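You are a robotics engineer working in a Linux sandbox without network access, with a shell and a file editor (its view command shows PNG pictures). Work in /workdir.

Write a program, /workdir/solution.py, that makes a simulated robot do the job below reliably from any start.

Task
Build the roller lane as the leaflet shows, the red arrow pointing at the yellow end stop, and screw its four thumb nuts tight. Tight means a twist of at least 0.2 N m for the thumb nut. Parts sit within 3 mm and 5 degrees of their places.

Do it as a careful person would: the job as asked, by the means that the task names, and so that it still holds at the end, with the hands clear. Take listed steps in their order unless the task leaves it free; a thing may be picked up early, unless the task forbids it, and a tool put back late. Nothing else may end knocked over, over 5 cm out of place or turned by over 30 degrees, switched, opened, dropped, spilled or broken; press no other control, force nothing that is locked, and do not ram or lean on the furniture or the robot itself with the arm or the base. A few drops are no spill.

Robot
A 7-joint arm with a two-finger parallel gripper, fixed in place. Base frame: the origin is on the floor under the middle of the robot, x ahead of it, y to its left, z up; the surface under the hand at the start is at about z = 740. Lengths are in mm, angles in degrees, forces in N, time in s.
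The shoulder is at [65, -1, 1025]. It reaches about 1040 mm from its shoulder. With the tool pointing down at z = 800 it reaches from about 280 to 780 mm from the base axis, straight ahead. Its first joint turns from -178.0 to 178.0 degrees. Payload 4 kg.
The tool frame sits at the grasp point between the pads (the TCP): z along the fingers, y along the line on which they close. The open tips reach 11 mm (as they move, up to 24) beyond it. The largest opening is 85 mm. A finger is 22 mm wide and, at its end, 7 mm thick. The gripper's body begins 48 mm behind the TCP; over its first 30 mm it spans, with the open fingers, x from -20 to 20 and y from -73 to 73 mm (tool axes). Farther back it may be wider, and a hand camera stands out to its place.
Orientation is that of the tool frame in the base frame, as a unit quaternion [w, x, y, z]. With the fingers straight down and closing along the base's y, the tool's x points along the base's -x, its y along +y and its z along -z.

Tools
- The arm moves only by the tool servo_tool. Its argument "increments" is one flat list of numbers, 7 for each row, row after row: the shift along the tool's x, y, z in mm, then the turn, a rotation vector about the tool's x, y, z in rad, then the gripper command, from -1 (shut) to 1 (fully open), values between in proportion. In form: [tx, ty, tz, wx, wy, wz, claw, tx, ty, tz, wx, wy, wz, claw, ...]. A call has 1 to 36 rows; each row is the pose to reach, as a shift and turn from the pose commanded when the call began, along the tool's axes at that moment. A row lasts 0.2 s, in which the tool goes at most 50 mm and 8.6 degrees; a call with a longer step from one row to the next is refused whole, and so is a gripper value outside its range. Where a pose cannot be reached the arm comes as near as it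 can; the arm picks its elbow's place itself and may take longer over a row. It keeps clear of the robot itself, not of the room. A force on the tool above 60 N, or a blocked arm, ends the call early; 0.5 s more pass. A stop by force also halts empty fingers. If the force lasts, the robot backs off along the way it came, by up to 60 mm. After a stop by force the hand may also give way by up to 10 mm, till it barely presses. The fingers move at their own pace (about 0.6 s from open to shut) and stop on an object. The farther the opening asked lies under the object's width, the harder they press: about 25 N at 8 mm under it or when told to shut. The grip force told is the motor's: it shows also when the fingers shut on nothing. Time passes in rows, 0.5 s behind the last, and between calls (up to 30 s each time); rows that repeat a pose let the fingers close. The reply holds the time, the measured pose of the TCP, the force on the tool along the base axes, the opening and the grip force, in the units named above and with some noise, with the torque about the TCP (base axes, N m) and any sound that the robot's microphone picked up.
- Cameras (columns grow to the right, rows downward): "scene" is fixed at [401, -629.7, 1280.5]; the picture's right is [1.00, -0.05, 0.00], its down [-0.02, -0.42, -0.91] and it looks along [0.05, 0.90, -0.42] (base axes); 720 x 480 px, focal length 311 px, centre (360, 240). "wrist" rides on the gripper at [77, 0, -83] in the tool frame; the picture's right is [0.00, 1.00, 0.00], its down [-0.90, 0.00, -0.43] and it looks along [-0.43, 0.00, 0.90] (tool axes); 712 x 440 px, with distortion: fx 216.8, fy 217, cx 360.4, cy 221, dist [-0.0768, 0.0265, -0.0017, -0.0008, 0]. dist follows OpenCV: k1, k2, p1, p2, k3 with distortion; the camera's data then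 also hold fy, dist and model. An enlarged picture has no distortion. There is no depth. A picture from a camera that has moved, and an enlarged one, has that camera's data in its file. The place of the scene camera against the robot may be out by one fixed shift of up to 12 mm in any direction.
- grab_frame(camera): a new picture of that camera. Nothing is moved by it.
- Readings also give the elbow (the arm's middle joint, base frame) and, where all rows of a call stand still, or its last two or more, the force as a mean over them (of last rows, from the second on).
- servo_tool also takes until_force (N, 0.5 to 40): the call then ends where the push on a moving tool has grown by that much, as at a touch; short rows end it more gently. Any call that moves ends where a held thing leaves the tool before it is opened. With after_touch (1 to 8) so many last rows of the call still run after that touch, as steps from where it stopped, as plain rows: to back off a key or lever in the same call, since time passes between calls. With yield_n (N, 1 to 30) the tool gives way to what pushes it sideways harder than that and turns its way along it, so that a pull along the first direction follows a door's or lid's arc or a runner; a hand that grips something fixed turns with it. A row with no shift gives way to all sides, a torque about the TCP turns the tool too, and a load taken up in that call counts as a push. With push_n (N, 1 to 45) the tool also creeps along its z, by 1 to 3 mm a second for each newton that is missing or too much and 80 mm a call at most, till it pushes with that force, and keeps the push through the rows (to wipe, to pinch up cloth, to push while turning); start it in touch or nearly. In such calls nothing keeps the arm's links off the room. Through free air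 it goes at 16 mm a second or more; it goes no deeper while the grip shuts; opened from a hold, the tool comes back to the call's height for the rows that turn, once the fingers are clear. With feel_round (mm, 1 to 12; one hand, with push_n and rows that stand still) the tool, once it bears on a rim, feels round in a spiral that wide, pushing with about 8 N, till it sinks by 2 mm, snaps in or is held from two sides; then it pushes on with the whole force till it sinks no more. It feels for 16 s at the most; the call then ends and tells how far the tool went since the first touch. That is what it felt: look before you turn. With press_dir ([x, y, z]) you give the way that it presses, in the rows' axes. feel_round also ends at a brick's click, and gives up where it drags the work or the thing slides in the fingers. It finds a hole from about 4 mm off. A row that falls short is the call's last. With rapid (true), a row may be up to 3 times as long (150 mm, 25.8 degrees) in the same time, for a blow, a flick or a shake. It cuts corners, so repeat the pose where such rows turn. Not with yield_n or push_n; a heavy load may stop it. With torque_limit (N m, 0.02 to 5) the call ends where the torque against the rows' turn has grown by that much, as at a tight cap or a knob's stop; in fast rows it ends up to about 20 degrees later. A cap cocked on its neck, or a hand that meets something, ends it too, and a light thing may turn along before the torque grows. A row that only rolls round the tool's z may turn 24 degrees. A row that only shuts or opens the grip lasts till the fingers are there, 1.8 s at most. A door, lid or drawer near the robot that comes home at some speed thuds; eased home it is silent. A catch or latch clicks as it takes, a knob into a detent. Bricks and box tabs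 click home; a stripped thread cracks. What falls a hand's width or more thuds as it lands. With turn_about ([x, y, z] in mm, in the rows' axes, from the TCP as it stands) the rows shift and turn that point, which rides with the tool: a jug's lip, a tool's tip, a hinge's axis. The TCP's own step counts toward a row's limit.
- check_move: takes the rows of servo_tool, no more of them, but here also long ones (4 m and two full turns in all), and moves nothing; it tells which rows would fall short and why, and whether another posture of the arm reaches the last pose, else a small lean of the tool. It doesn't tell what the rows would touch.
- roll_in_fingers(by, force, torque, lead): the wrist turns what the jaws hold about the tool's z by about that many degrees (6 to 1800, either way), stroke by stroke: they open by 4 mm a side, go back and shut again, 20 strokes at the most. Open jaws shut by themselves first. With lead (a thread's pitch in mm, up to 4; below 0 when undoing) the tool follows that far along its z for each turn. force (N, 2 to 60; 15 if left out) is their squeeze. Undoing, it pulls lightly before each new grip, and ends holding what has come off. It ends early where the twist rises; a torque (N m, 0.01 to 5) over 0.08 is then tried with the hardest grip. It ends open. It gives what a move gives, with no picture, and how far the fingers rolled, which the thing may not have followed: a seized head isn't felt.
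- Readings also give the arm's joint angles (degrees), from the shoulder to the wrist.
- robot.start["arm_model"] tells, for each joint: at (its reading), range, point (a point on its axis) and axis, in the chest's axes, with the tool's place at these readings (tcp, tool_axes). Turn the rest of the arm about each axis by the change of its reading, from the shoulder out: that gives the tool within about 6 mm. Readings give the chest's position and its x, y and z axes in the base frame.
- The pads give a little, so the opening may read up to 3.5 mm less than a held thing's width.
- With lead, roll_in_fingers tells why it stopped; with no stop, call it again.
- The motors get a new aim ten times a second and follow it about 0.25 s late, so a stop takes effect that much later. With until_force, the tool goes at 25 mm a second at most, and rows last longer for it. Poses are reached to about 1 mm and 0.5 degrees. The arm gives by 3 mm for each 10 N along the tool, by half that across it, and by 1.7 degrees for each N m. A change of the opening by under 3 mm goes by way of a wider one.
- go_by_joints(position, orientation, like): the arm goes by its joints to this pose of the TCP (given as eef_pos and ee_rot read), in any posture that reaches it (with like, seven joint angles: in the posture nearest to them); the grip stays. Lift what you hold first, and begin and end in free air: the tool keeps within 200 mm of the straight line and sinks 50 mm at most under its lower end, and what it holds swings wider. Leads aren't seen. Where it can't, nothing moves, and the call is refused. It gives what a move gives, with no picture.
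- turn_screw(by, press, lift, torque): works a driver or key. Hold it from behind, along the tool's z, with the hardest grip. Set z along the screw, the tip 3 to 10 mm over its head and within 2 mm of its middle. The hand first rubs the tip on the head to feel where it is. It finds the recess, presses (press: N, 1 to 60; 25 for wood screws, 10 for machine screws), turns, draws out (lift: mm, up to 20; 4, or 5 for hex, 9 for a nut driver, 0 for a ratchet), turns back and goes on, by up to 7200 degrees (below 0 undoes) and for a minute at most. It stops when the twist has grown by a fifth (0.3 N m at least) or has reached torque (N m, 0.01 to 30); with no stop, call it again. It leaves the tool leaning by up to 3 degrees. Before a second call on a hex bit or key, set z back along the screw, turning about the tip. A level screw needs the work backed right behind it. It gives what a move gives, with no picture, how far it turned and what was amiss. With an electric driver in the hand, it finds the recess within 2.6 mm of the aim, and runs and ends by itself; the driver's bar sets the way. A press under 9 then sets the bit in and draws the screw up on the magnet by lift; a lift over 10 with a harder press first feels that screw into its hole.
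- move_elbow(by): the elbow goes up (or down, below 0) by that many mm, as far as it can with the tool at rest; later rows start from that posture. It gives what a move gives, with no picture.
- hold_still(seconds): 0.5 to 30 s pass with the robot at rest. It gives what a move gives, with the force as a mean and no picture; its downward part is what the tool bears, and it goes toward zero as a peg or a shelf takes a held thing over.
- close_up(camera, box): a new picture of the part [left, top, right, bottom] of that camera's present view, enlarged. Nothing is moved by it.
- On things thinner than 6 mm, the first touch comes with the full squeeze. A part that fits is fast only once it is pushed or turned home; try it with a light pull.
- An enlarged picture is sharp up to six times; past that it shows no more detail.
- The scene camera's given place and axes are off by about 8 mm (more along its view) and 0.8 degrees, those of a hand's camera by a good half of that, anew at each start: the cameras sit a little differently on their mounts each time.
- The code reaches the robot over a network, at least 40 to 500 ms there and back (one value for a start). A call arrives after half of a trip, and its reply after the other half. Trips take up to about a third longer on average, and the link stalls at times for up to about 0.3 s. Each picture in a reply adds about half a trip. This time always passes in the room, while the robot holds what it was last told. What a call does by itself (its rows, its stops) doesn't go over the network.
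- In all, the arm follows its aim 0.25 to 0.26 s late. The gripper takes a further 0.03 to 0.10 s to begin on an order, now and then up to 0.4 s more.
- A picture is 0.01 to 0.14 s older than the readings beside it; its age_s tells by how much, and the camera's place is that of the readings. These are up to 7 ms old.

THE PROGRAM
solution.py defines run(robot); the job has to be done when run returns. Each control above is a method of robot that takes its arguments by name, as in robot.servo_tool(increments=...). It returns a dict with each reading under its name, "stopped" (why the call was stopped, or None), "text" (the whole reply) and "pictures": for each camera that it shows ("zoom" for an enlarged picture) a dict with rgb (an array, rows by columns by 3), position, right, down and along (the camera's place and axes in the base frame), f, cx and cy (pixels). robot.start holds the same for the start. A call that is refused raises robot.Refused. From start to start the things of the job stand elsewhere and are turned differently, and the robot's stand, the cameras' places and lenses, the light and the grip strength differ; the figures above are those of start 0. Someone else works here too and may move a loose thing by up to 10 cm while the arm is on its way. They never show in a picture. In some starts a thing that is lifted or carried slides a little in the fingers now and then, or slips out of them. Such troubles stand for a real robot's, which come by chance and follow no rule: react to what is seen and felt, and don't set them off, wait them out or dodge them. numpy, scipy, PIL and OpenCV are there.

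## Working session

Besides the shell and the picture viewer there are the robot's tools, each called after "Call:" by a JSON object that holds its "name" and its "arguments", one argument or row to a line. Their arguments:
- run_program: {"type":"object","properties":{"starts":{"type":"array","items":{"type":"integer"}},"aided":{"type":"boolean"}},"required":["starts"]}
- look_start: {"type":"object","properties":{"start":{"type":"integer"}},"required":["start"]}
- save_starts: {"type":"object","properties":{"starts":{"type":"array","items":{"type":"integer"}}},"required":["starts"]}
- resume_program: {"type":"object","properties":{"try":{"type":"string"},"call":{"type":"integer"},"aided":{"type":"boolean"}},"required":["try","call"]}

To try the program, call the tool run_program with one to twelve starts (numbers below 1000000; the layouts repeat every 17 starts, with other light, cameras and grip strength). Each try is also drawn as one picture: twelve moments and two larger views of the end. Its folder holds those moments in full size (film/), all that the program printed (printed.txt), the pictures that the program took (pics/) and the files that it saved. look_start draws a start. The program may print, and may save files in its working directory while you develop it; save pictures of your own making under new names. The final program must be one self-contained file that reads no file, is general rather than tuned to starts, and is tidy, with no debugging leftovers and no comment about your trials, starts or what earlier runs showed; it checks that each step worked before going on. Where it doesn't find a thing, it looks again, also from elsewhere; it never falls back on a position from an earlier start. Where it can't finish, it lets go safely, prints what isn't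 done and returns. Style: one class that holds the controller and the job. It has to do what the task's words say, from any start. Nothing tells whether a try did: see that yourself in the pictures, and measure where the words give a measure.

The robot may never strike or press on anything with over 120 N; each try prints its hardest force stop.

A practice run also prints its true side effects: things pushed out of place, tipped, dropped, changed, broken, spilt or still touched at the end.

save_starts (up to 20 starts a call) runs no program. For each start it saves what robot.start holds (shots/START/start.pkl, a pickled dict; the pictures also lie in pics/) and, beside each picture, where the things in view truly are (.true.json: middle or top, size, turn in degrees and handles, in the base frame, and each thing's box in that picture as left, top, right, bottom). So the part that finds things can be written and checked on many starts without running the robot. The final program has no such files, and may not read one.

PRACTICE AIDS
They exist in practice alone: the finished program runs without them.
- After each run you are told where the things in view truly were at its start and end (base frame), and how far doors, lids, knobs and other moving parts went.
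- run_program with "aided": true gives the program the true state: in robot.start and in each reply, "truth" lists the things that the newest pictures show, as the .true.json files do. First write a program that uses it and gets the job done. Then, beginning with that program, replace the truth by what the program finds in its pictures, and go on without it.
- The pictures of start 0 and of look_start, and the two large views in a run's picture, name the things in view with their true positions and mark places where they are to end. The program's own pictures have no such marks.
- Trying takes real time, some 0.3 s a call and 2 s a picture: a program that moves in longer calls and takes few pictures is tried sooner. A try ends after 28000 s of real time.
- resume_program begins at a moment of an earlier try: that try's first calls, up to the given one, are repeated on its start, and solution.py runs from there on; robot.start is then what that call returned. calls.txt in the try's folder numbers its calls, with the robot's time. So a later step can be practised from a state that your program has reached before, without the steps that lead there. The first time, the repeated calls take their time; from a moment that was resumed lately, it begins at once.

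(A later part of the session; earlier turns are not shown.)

View /workdir/pics/a.png

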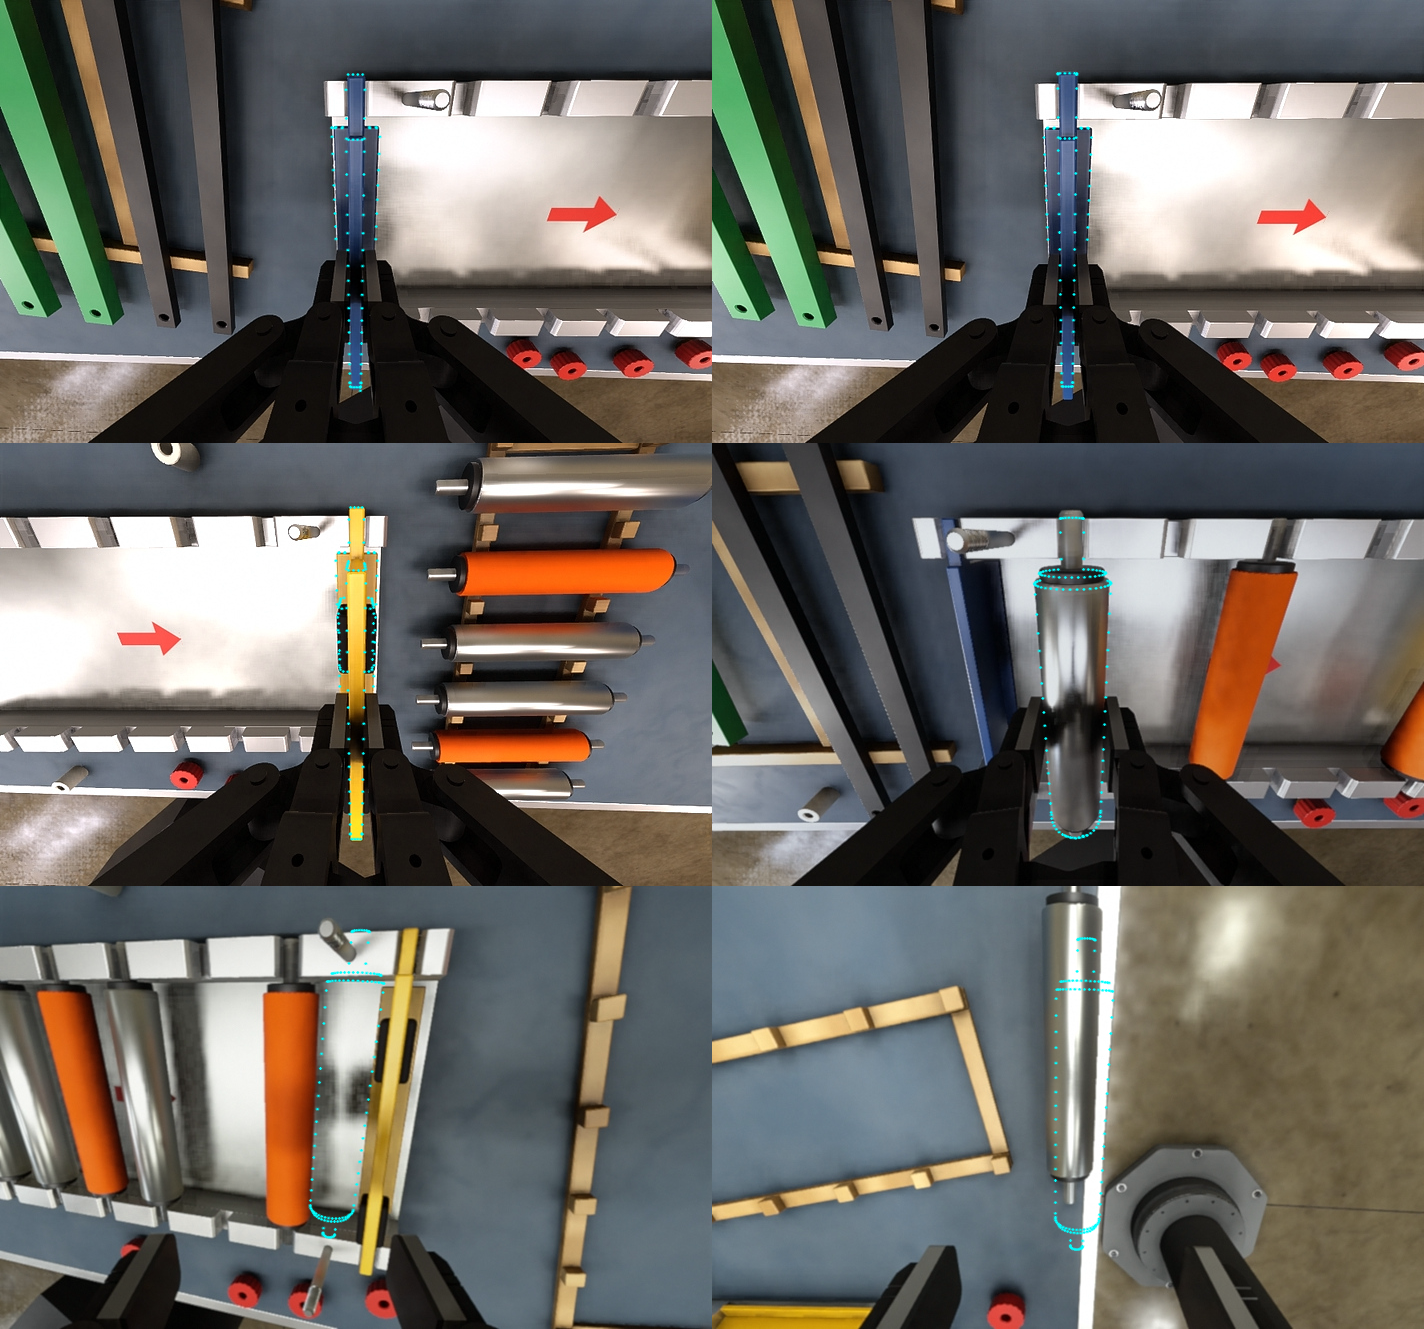

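```bash
cd /workdir && ls && wc -l vis.py job.py dbg.py && cat mk.sh lg.sh && cat vis.py
```

```text
a1.py
a2.py
a3.py
a4.py
a5.py
a6.py
a7.py
a8.py
a9.py
cal0.py
cal4.npy
cal4b.pkl
cal8.pkl
col.py
dbg.py
exp1.py
exp2.py
job.py
job_v1.py
lane.py
lg.sh
meas.py
meas2.py
mk.sh
mont.py
pics
pk.py
runs
shots
solution.py
start0
t1.py
t2.py
t3.py
t4.py
t5.py
t6.py
tab.py
tab.txt
vis.py
vt.py
xlib.py
  499 vis.py
  642 job.py
   91 dbg.py
 1232 total
#!/bin/sh
cd /workdir; cat vis.py job.py > lane.py
if [ "$1" = clean ]; then cp lane.py solution.py; else cat lane.py dbg.py > solution.py; fi
python -m pyflakes lane.py 2>/dev/null; python -c "import ast;ast.parse(open('solution.py').read())"
#!/bin/sh
# lg.sh RUN FROM TO [mv] : condensed log
if [ -n "$4" ]; then P='^$'; else P=' mv \| load '; fi
awk -v a=${2:-0} -v b=${3:-99999} '$1>=a && $1<=b' /workdir/runs/$1/log.txt | grep -v "$P" | sed 's/stopped in row \([0-9]*\).*/stop\1/; s/TRUE-off/T/; s/frame_in_place/fip/; s/\[ /[/g' | cut -c1-${W:-150}
"""Builds the roller lane. Lengths are in mm, angles in degrees, poses are 4 x 4 matrices."""
from itertools import product
from types import SimpleNamespace as Record

import cv2
import numpy as np
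from scipy.optimize import least_squares
from scipy.spatial.transform import Rotation

inv, norm = np.linalg.inv, np.linalg.norm


# ------------------------------------------------------------------ poses and solids

def pose(x=0.0, y=0.0, z=0.0, about_x=0.0, about_y=0.0, about_z=0.0):
    """A shift and a rotation vector as a pose; arrays give a stack of poses."""
    v = np.stack(np.broadcast_arrays(x, y, z, about_x, about_y, about_z), -1).astype(float)
    T = np.tile(np.eye(4), v.shape[:-1] + (1, 1))
    T[..., :3, :3] = Rotation.from_rotvec(np.radians(v[..., 3:])).as_matrix()
    T[..., :3, 3] = v[..., :3]
    return T


def unpose(T):
    return np.r_[T[:3, 3], np.degrees(Rotation.from_matrix(T[:3, :3]).as_rotvec())]


def carry(T, points):
    return points @ np.swapaxes(T[..., :3, :3], -1, -2) + T[..., None, :3, 3]


def heading(v):
    return np.degrees(np.arctan2(v[1], v[0]))


def grid(*axes):
    return np.stack(np.meshgrid(*axes, indexing='ij'), -1).reshape(-1, len(axes)).astype(float)


def span(half, step):
    count = int(np.ceil(half / step))
    return np.linspace(-half, half, 2 * count + 1)


def circle(radius, z, count=12):
    a = np.arange(count) * 2 * np.pi / count
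    return np.c_[radius * np.cos(a), radius * np.sin(a), np.full(count, z)]


def ramp(x, low, high):
    return np.clip((x - low) / (high - low), 0, 1)


def solid(x, y, z, axis=None):
    """A box, or the cylinder along that axis inside it; a lone number is a half width."""
    ends = np.array([(-r, r) if np.isscalar(r) else sorted(r) for r in (x, y, z)], float)
    return ends.mean(1), np.diff(ends)[:, 0] / 2, axis


def distance(solids, points):
    """How far the points are from the nearest solid; below 0 inside."""
    nearest = np.full(points.shape[:-1], np.inf)
    for middle, half, axis in solids:
        q = np.abs(points - middle)
        if axis is None:
            q = q - half
        else:
            radial = np.hypot(q[..., axis - 1], q[..., axis - 2]) - half[axis - 1]
            q = np.stack([radial, q[..., axis] - half[axis]], -1)
        nearest = np.minimum(nearest, norm(np.maximum(q, 0), axis=-1) + np.minimum(q.max(-1), 0))
    return nearest


def stroke(a, b, step):
    """Points and tangents along a straight edge."""
    count = max(2, round(step * np.sqrt(norm(b - a))))
    along = (np.arange(count)[:, None] + 0.5) / count
    return np.c_[a + along * (b - a), np.tile((b - a) / norm(b - a), (count, 1))]


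def ring(middle, radius, axis, step):
    """Points and tangents along a round edge."""
    out = np.roll(circle(1, 0, round(7 * step * np.sqrt(radius))), axis + 1, 1)
    return np.c_[middle + radius * out, np.cross(np.eye(3)[axis], out)]


def outline(model, eye, step):
    """The model's edges and contours for an eye at that place in the model's own frame."""
    edges = [ring(np.array(middle, float), radius, 2, step) for middle, radius in model.holes]
    edges += [stroke(a, b, step) for a, b in zip(model.drawing, np.roll(model.drawing, 1, 0))]
    for i, (middle, half, axis) in enumerate(model.solids):
        if axis is None:
            corners = middle + half * grid(*[(-1, 1)] * 3)
            own = [stroke(corners[k], corners[k + bit], step)
                   for bit in (1, 2, 4) for k in range(8) if not k & bit]
        else:
            along, radius = np.eye(3)[axis], half[axis - 1]
            ends = [middle + side * half[axis] * along for side in (-1, 1)]
            out = (eye - middle) * (1 - along)
            lean = min(radius / max(norm(out), 1e-6), 1)
            own = [ring(end, radius, axis, step) for end in ends]
            for side in (-1, 1) if lean < 1 else ():
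                rim = lean * (lean * out + side * np.sqrt(1 - lean ** 2) * np.cross(along, out))
                own.append(stroke(ends[0] + rim, ends[1] + rim, step))
        own = np.vstack(own)
        others = model.solids[:i] + model.solids[i + 1:]
        edges.append(own[distance(others, own[:, :3]) > 0.05])
    return np.vstack(edges)


# ------------------------------------------------------------------ the things

def model(solids, colour=None, inside=None, around=(), holes=(), drawing=(), step=1.5, **more):
    """Shape and look of a thing: points that show its colour, and groups of points that don't."""
    return Record(solids=solids, colour=colour, inside=inside, around=around, holes=holes,
                  drawing=np.array(drawing, float), step=step, **more)


def bar(length, width, z, gap):
    """Probe points on and around a slender thing."""
    along = np.linspace(-1, 1, 13) * (length - 3)
    around = [grid(along[1::2], [side * (width + gap)], [z]) for side in (-1, 1)]
    around.append(grid([-length - 2 * gap - 2, length + 2 * gap + 2], [-0.7 * width, 0.7 * width], [z]))
    return dict(inside=grid(along, [-0.4 * width, 0.4 * width], [z]), around=around)


def plate(height, colour, pads):
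    solids = [solid(66, 3, (0, height)), solid(66, 11, (0, 4)), solid(85, 3, (25, 35))]
    solids += [solid((29 * side, 53 * side), 6, (50, 66)) for side in pads]
    inside = np.vstack([grid(span(62, 21), [0], [height - 1]), grid([-81, -72, 72, 81], [0], [33]),
                        grid([-62, 0, 62], [-8, 8], [3]), grid([-15, 15], [0], [20])])
    return model(solids, colour, inside, [circle(110, 20)], rests=[0], radius=85, width=6, tips=height - 22,
                 form='plate')


def roller(colour):
    solids = [solid(64, 14, 14, 0), solid(67.5, 12, 12, 0), solid(85, 4, 4, 0)]
    return model(solids, colour, **bar(64, 14, 0, 5), step=1.5, rests=[20, 14], radius=85, width=28, tips=-8,
                 form='roller')


def strip(width, height, colour, tips):
    holes = [((x, 0, height), 4.5) for x in (-143, 143)]
    probes = bar(155, width / 2, height / 2, 7)
    probes['inside'] = probes['inside'] * (0.88, 1, 1)
    probes['inside'] = np.vstack([probes['inside'], grid([-152, 152], [-4, 4], [height / 2])])
    return model([solid(155, width / 2, (0, height))], colour, **probes, holes=holes, step=2,
                 rests=[12, 0], radius=155, width=width, tips=tips, form='strip')


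def sleeve(solids, hole, colour, width, tips):
    middle, (radius, _, half), _ = solids[0]
    top = middle[2] + half
    inside = np.vstack([circle((radius + hole) / 2, top - 0.5), circle(radius - 3, middle[2] - half + 3, 4)])
    around = [circle(radius + 8, top / 2)] + [circle(0.7, top, 3)] * (colour == 'white')
    return model(solids, colour, inside, around, holes=[((0, 0, top), hole)], step=2.5, rests=[0], radius=0,
                 width=width, tips=tips, form='sleeve')


PARTS = {
    'end stop': plate(70, 'yellow', (-1, 1)),
    'entry plate': plate(39, 'blue', ()),
    'brake roller': roller('orange'),
    'steel roller': roller('steel'),
    'keeper strip': strip(16, 8, 'dark', 1.0),
    'spacer': sleeve([solid(7.75, 7.75, (0, 22), 2)], 4.3, 'white', 16, 6),
    'guide rail': strip(22, 12, 'green', 2),
    'thumb nut': sleeve([solid(13.05, 13.05, (4, 16), 2), solid(8, 8, (0, 4), 2)], 4.55, 'red', 27, 3),
}

STUDS = [(x, y) for y in (78, -78) for x in (-143, 143)]
TEETH = [(-183.5, -173.4), (-161.6, -121.8), (121.8, 161.6), (173.4, 183.5)]
TEETH += [(x - 16.2, x + 16.2) for x in (-92, -46, 0, 46, 92)]
ARROW_SHAPE = [(x, y, 6) for x, y in
               ((-25, -5.4), (-25, 5.4), (6, 5.4), (6, 15), (25, 0), (6, -15), (6, -5.4))]
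ARROW = model([], 'red', np.r_[grid([-22, -12, -2, 8, 15], [-3, 3], [6]), grid([9], [-9, 9], [6])],
              [grid([-20, -10, 0], [-10, 10], [6]), grid([-29, 20, 29], [-11, 11], [6])],
              drawing=ARROW_SHAPE, step=3, rests=[0], radius=25, width=10)
FRAME = model([solid(183.5, 86, (0, 5))]
              + [solid(183.5, (70 * side, 86 * side), (0, 28)) for side in (-1, 1)]
              + [solid(tooth, (70 * side, 86 * side), (28, 40)) for tooth in TEETH for side in (-1, 1)]
              + [solid((x - 3, x + 3), (y - 3, y + 3), (40, 94), 2) for x, y in STUDS],
              drawing=ARROW_SHAPE, step=1)


# The leaflet is a sheet that leans back from its lower edge, with a prop behind it.
LEAN = pose(about_x=-32)
LEAFLET = model([solid(212, (0, 90), (0, 300))], 'white',
                np.r_[grid(span(200, 40), [0], [9]), grid([-200, 200], [0], [30, 55, 80])],
                [grid(span(200, 40), [0], [-12]), grid([-224, 224], [0], [15, 40, 65])])

# The leaflet's steps: each part with its places in the frame, whose x is the way of the arrow.
STEPS = [
    ('end stop', [pose(167.5, 0, 5, about_z=90)]),
    ('entry plate', [pose(-167.5, 0, 5, about_z=90)]),
    ('brake roller', [pose(x, 0, 32, about_z=90) for x in (-23, 115)]),
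    ('steel roller', [pose(x, 0, 32, about_z=90) for x in (-115, -69, 23, 69)]),
    ('keeper strip', [pose(0, y, 40) for y in (78, -78)]),
    ('spacer', [pose(x, y, 48) for x, y in STUDS]),
    ('guide rail', [pose(0, y, 70) for y in (78, -78)]),
    ('thumb nut', [pose(x, y, 82) for x, y in STUDS]),
]
STUD_TIP, THREAD_START, THREAD_END, THREAD_PITCH = 95, 88, 78, 1.0
NUT_TORQUE = 0.3


def assembly(placed):
    """The frame with these parts in their places, as one model."""
    solids = list(FRAME.solids)
    for name, place in placed:
        axes = abs(place[:3, :3]).round()
        solids += [(carry(place, middle[None])[0], axes @ half, axis if axis is None else axes[:, axis].argmax())
                   for middle, half, axis in PARTS[name].solids]
    return model(solids, drawing=ARROW_SHAPE, step=1)


# ------------------------------------------------------------------ the arm

SHOULDER, UPPER_ARM, FOREARM, WRIST = np.array([60, 0, 1024.8]), 420.8, 314.3, 309.5
DOWN = pose(about_y=180)


def attitude(yaw, pitch=0.0, roll=0.0):
    """The tool pointing down, its camera looking towards yaw."""
    return pose(about_z=yaw) @ pose(about_x=roll) @ pose(about_y=pitch) @ DOWN


def to_polar(T):
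    """Azimuth, radius and height about the shoulder, then yaw, pitch and roll; yaw 0 looks at the robot."""
    out = T[:3, 3] - SHOULDER
    azimuth = heading(out)
    turned = pose(about_z=-azimuth - 180) @ T @ DOWN
    yaw, roll, pitch = Rotation.from_matrix(turned[:3, :3]).as_euler('ZXY', degrees=True)
    return np.array([azimuth, norm(out[:2]), T[2, 3], yaw, pitch, roll])


def from_polar(azimuth, radius, height, yaw, pitch, roll):
    return pose(*SHOULDER[:2], height, about_z=azimuth) @ pose(radius) @ attitude(yaw + 180, pitch, roll)


def joints_for(T):
    """Joint angles with the elbow straight up, or None out of reach."""
    wrist = T[:3, 3] - WRIST * T[:3, 2] - SHOULDER
    far = norm(wrist)
    if not UPPER_ARM - FOREARM < far < UPPER_ARM + FOREARM:
        return None
    elbow = np.degrees(np.arccos((far ** 2 - UPPER_ARM ** 2 - FOREARM ** 2) / (2 * UPPER_ARM * FOREARM)))
    lift = np.degrees(np.arctan2(norm(wrist[:2]), wrist[2])
                      - np.arccos((far ** 2 + UPPER_ARM ** 2 - FOREARM ** 2) / (2 * far * UPPER_ARM)))
    rest = pose(about_y=-lift - elbow) @ pose(about_z=-heading(wrist)) @ T @ pose(about_z=180)
    a, b, c = Rotation.from_matrix(rest[:3, :3]).as_euler('ZYZ', degrees=True)
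    return np.array([heading(wrist), lift, 0, elbow, -a, b, -c])


def strain(T):
    """A cost that grows as the pose nears the arm's limits."""
    joints = joints_for(T)
    if joints is None:
        return 1000.0
    elbow, twist, bend, roll = abs(joints[3:])
    over = np.maximum([-10 - joints[1], 30 - elbow, 3 * (elbow - 138), (twist - 60) / 3, bend - 105, 14 - bend,
                       (roll - 110) / 2], 0)
    return float((over ** 2).sum() / 5 + roll / 60)


def reach(opening):
    """How far the fingertips stand beyond the TCP."""
    return np.sqrt(57.15 ** 2 - (opening / 2 - 4.9) ** 2) - 32


def hand(opening):
    """The gripper and its camera in the tool frame."""
    gap, tip = opening / 2, reach(opening)
    solids = [solid(22, 45, (-80, -48)), solid(46, 46, (-320, -75), 2), solid((30, 100), 46, (-125, -88))]
    for side in (-1, 1):
        solids += [solid(11, (side * gap, side * (gap + 7)), (tip - 40, tip)),
                   solid(11, (side * gap, side * (gap + 14)), (tip - 45, tip - 14)),
                   solid(19, (side * gap, side * (gap + 30)), (tip - 60, tip - 38)),
                   solid(19, (side * gap, side * (52 + gap / 2)), (-80, tip - 52))]
    return model(solids)


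def skin(thing, step):
    """Points all over the thing's solids."""
    points = []
    for middle, half, axis in thing.solids:
        cloud = middle + grid(*[span(h, max(step, h / 3)) for h in half])
        points.append(cloud[abs(distance([(middle, half, axis)], cloud) + 1.5) < 1.6])
    return np.vstack(points)


# ------------------------------------------------------------------ pictures

def project(view, points):
    c = carry(inv(view.pose).astype(np.float32), np.asarray(points, np.float32))
    return view.f * c[..., :2] / np.maximum(c[..., 2:], 1) + view.centre


def lookup(image, pixels):
    """The image's values at these pixels, 0 outside it."""
    flat = pixels.reshape(-1, 2).astype(np.float32)
    padded = np.pad(flat, ((0, -len(flat) % 1024), (0, 0))).reshape(-1, 1024, 2)
    values = cv2.remap(image, padded, None, cv2.INTER_LINEAR)
    return values.reshape((-1,) + image.shape[2:])[:len(flat)].reshape(pixels.shape[:-1] + image.shape[2:])


def mat_colour(views):
    """The commonest bluish colour, which is that of the bench mat, as a logarithm."""
    logs = np.vstack([cv2.blur(view.log, (5, 5)).reshape(-1, 3)[::7] for view in views])
    a, b = logs[:, 0] - logs[:, 1], logs[:, 2] - logs[:, 1]
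    likely = (logs[:, 1] > 3.6) & (logs[:, 1] < 5.2) & (b - a > 0.05)
    counts, a_edges, b_edges = np.histogram2d(a[likely], b[likely], 40, [[-0.8, 0.4], [-0.4, 0.8]])
    i, j = np.unravel_index(cv2.GaussianBlur(counts, (0, 0), 1).argmax(), counts.shape)
    near = likely & (abs(a - a_edges[i] - 0.015) < 0.05) & (abs(b - b_edges[j] - 0.015) < 0.05)
    return np.median(logs[near], 0)


def colour_map(view, colour):
    """How well each pixel fits the colour, from 0 to 1; the mat gives the white balance."""
    if colour not in view.maps:
        r, light, b = cv2.split(cv2.GaussianBlur(view.log, (0, 0), 0.7) - view.mat)
        a, b = r - light - 0.13, b - light + 0.14
        vivid, hue, cold = np.hypot(a, b), np.degrees(np.arctan2(b, a)), (b - a) / np.sqrt(2)

        def tint(middle, half, least):
            return ramp(abs((hue - middle + 180) % 360 - 180), half + 8, half) * ramp(vivid, 0.7 * least, least)

        def grey(least, most):
            return (ramp(cold, 0.14, 0.07) * ramp(vivid, 0.32, 0.2)
                    * ramp(light, least - 0.25, least) * ramp(light, most + 0.25, most))

        view.maps[colour] = {
            'red': lambda: tint(-2, 18, 0.45),
            'orange': lambda: tint(-48, 14, 1.0),
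            'yellow': lambda: tint(-82, 10, 0.55),
            'green': lambda: tint(-150, 25, 0.35),
            'blue': lambda: tint(128, 25, 0.42),
            'mat': lambda: tint(133, 30, 0.11) * ramp(vivid, 0.42, 0.3),
            'steel': lambda: grey(-0.6, 3),
            'dark': lambda: grey(-1.1, 0.3),
            'white': lambda: grey(0.45, 3),
        }[colour]().astype(np.float32)
    return view.maps[colour]


def colour_score(view, thing, poses):
    """How much of the thing's colour lies on it and not around it, for each pose."""
    image = colour_map(view, thing.colour)

    def share(points):
        return lookup(image, project(view, carry(poses.astype(np.float32), points.astype(np.float32)))).mean(-1)

    around = np.array([share(points) for points in thing.around])
    return share(thing.inside) - (around.max(0) + around.mean(0)) / 2


def edge_strength(view, pixels, normals, blur):
    """The contrast across edges with these normals, from 0 to 1."""
    blur = 2 ** max(-0.5, round(2 * np.log2(blur)) / 2)
    if blur not in view.maps:
        rgb = view.rgb.astype(np.float32)
        smooth = cv2.GaussianBlur(rgb, (0, 0), blur)
        gain = np.float32(2.5 * max(blur, 1.5) / 8) / (cv2.GaussianBlur(rgb, (0, 0), 4 * blur + 4) + 25)
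        gx, gy = gain * cv2.Sobel(smooth, -1, 1, 0), gain * cv2.Sobel(smooth, -1, 0, 1)
        view.maps[blur] = np.dstack([(gx * gx).mean(2), (gx * gy).mean(2), (gy * gy).mean(2)])
    xx, xy, yy = np.moveaxis(lookup(view.maps[blur], pixels), -1, 0)
    nx, ny = normals[..., 0], normals[..., 1]
    across = np.clip(nx * nx * xx + 2 * nx * ny * xy + ny * ny * yy, 0, xx + yy)
    contrast = np.maximum(np.sqrt(across) - np.sqrt(xx + yy - across), 0)
    return contrast / (contrast + 0.12)


def seen_edges(view, thing, at):
    """Points of the thing's edges that the picture shows, their normals in it, and its pixels per mm."""
    eye = (inv(at) @ view.pose)[:3, 3]
    edges = outline(thing, eye, thing.step)
    pixels = project(view, carry(at, edges[:, :3]))
    along = project(view, carry(at, edges[:, :3] + edges[:, 3:])) - pixels
    length = norm(along, axis=1)
    keep = (pixels > 4).all(1) & (pixels < view.size - 5).all(1) & (length > 0.2 * np.median(length))
    points, normals = edges[keep, :3], along[keep, ::-1] * (1, -1) / length[keep, None]
    rays = points[:, None] + np.geomspace(0.004, 0.9, 48)[:, None] * (eye - points)[:, None]
    for other, where in [(thing, at), *view.hiding]:
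        free = distance(other.solids, carry(inv(where) @ at, rays)).min(1, initial=np.inf) > -0.15
        points, normals, rays = points[free], normals[free], rays[free]
    return points, normals, view.f / norm(eye)


def search_edges(view, thing, at, offsets, pivot=None, blur=1.2, most=3):
    """The few distinct poses, among these offsets about the pivot, whose edges lie best on the picture's."""
    pivot = at if pivot is None else pivot
    points, normals, scale = seen_edges(view, thing, at)
    if len(points) < 12:
        return [at]
    few = slice(None, None, len(points) // 250 + 1)
    poses = pivot @ pose(*offsets.T) @ (inv(pivot) @ at)
    pixels = project(view, carry(poses.astype(np.float32), points[few].astype(np.float32)))
    score = edge_strength(view, pixels, normals[few], blur * scale).mean(1)
    score -= 0.02 * norm(offsets / (abs(offsets).max(0) + 1e-9), axis=1)
    found = []
    while len(found) < most and score.max() > -1:
        k = score.argmax()
        found.append(poses[k])
        score[norm(pixels[:, ::8] - pixels[k, ::8], axis=2).mean(1) < 2.5 * blur * scale] = -1
    return found


def fit_edges(views, thing, at, slack, pivot=None, mount_slack=(0,) * 6):
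    """Moves the thing till its edges lie on those of the pictures.

    slack says how far it may be off along and about the pivot's axes, mount_slack the same of the camera.
    Returns its pose, the mean contrast on its edges and the camera's correction.
    """
    pivot = at if pivot is None else pivot
    lever, slack = inv(pivot) @ at, np.r_[slack, mount_slack].astype(float)
    free, offset = np.flatnonzero(slack), np.zeros(12)
    sights = [(view, *seen_edges(view, thing, at)) for view in views]
    sights = [sight for sight in sights if len(sight[1]) >= 12]
    if not sights:
        return at, 0.0, np.eye(4)
    nudges, taps = np.vstack([np.zeros(12), 0.1 * np.eye(12)[free]]), np.linspace(-2.5, 2.5, 17)
    for width in np.geomspace(1.3, 0.35, 24):
        places, mounts = (pose(*part.T) for part in np.hsplit(offset + nudges, 2))
        stiffness = np.diag(0.5 / slack[free] ** 2)
        pull, contrast = -stiffness @ offset[free], []
        for view, points, normals, scale in sights:
            seen_as = view.pose @ inv(view.pose @ mounts) @ pivot @ places @ lever
            pixels = project(view, carry(seen_as, points))
            slope = ((pixels[1:] - pixels[0]) * normals).sum(-1).T / 0.1 / scale
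            steps = taps * max(width, 1 / scale)
            probes = pixels[0][:, None] + steps[:, None] * scale * normals[:, None]
            strength = edge_strength(view, probes, normals[:, None], 0.2 * scale)
            weight = strength ** 4 / (1.3 - strength) ** 2 * np.exp(-taps ** 2 / 2)
            miss = weight @ steps / (weight.sum(1) + 1e-9)
            trust = (strength * np.exp(-taps ** 2 / 4)).max(1) ** 2
            stiffness += (slope.T * trust) @ slope
            pull += slope.T @ (trust * miss)
            contrast.append(strength[:, 5:12].max(1))
        offset[free] += np.linalg.solve(stiffness, pull)
    return pivot @ pose(*offset[:6]) @ lever, float(np.concatenate(contrast).mean()), pose(*offset[6:])


def candidates(view, thing, table, near=None, within=0.0, most=8):
    """Poses on the bench at which the picture shows the thing's colour and shape, with scores."""
    step = 4 if thing.radius > 30 else 2.5
    if near is None:
        near, within = view.pose[:3, 3], 650
    z = table + thing.rests[0]
    spots = grid(span(within, step), span(within, step), [0]) + (near[0], near[1], z)
    core = thing.inside[np.argsort(norm(thing.inside[:, :2], axis=1))[:4]]
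    spots = spots[lookup(colour_map(view, thing.colour), project(view, spots[:, None] + core)).mean(1) > 0.3]
    if thing.colour in ('steel', 'dark', 'white') and len(spots):
        beside = spots[:, None] + np.r_[circle(thing.width + 2, 0, 10), circle(thing.radius + 25, 0, 10)]
        spots = spots[lookup(colour_map(view, 'mat'), project(view, beside)).mean(1) > 0.15]
    if not len(spots):
        return []
    turn = np.clip(np.degrees(14 / max(thing.radius, 1)), 4, 15)
    turns = np.arange(0, 360 if thing is ARROW else 180, turn) if thing.radius else np.zeros(1)
    scores = np.array([colour_score(view, thing, pose(*spots.T, 0, 0, angle)) for angle in turns])
    best, angles = scores.max(0), turns[scores.argmax(0)]
    found = []
    while len(found) < most and best.max() > 0.2:
        k = best.argmax()
        at = pose(*spots[k], 0, 0, angles[k])
        closer = at @ pose(*grid(span(step, step / 3), span(step, step / 3), [0], [0], [0],
                                 span(turn * bool(thing.radius), turn / 4)).T)
        score = colour_score(view, thing, closer)
        top = score > score.max() - 0.02
        at = at @ pose(*np.mean([unpose(inv(at) @ T) for T in closer[top]], 0))
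        found.append((float(score.max()), at))
        best[covers(thing, at, spots)] = 0
    return found


def covers(thing, at, points):
    """Whether another such thing at these points would overlap the one at that pose."""
    q = carry(inv(at), points)
    return np.hypot(np.maximum(abs(q[..., 0]) - 1.5 * thing.radius, 0), q[..., 1]) < 16


def at_height(view, at, z):
    """The pose moved along the camera's line of sight to that height."""
    eye, at = view.pose[:3, 3], at.copy()
    at[:3, 3] = eye + (at[:3, 3] - eye) * (z - eye[2]) / (at[2, 3] - eye[2])
    return at


def locate(views, thing, at, table, wide=1.0):
    """The exact resting pose of a thing that lies about there, with the contrast and colour found on it."""
    long = thing.radius > 30
    turn = min(9, 900 / thing.radius) if long else 0
    offsets = grid(span(wide * (22 if long else 7), 1.8), span(wide * (9 if long else 7), 1.8), [0], [0], [0],
                   span(wide * turn, 110 / max(thing.radius, 1)))
    found = []
    for rest in thing.rests:
        for guess in search_edges(views[-1], thing, at_height(views[0], at, table + rest), offsets):
            fit, contrast, _ = fit_edges(views, thing, guess, [2, 2, 0, 0, 0, long])
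            found.append(Record(at=fit, contrast=contrast, colour=float(colour_score(views[-1], thing, fit))))
    return max(found, key=lambda f: f.contrast + 0.15 * f.colour)
```

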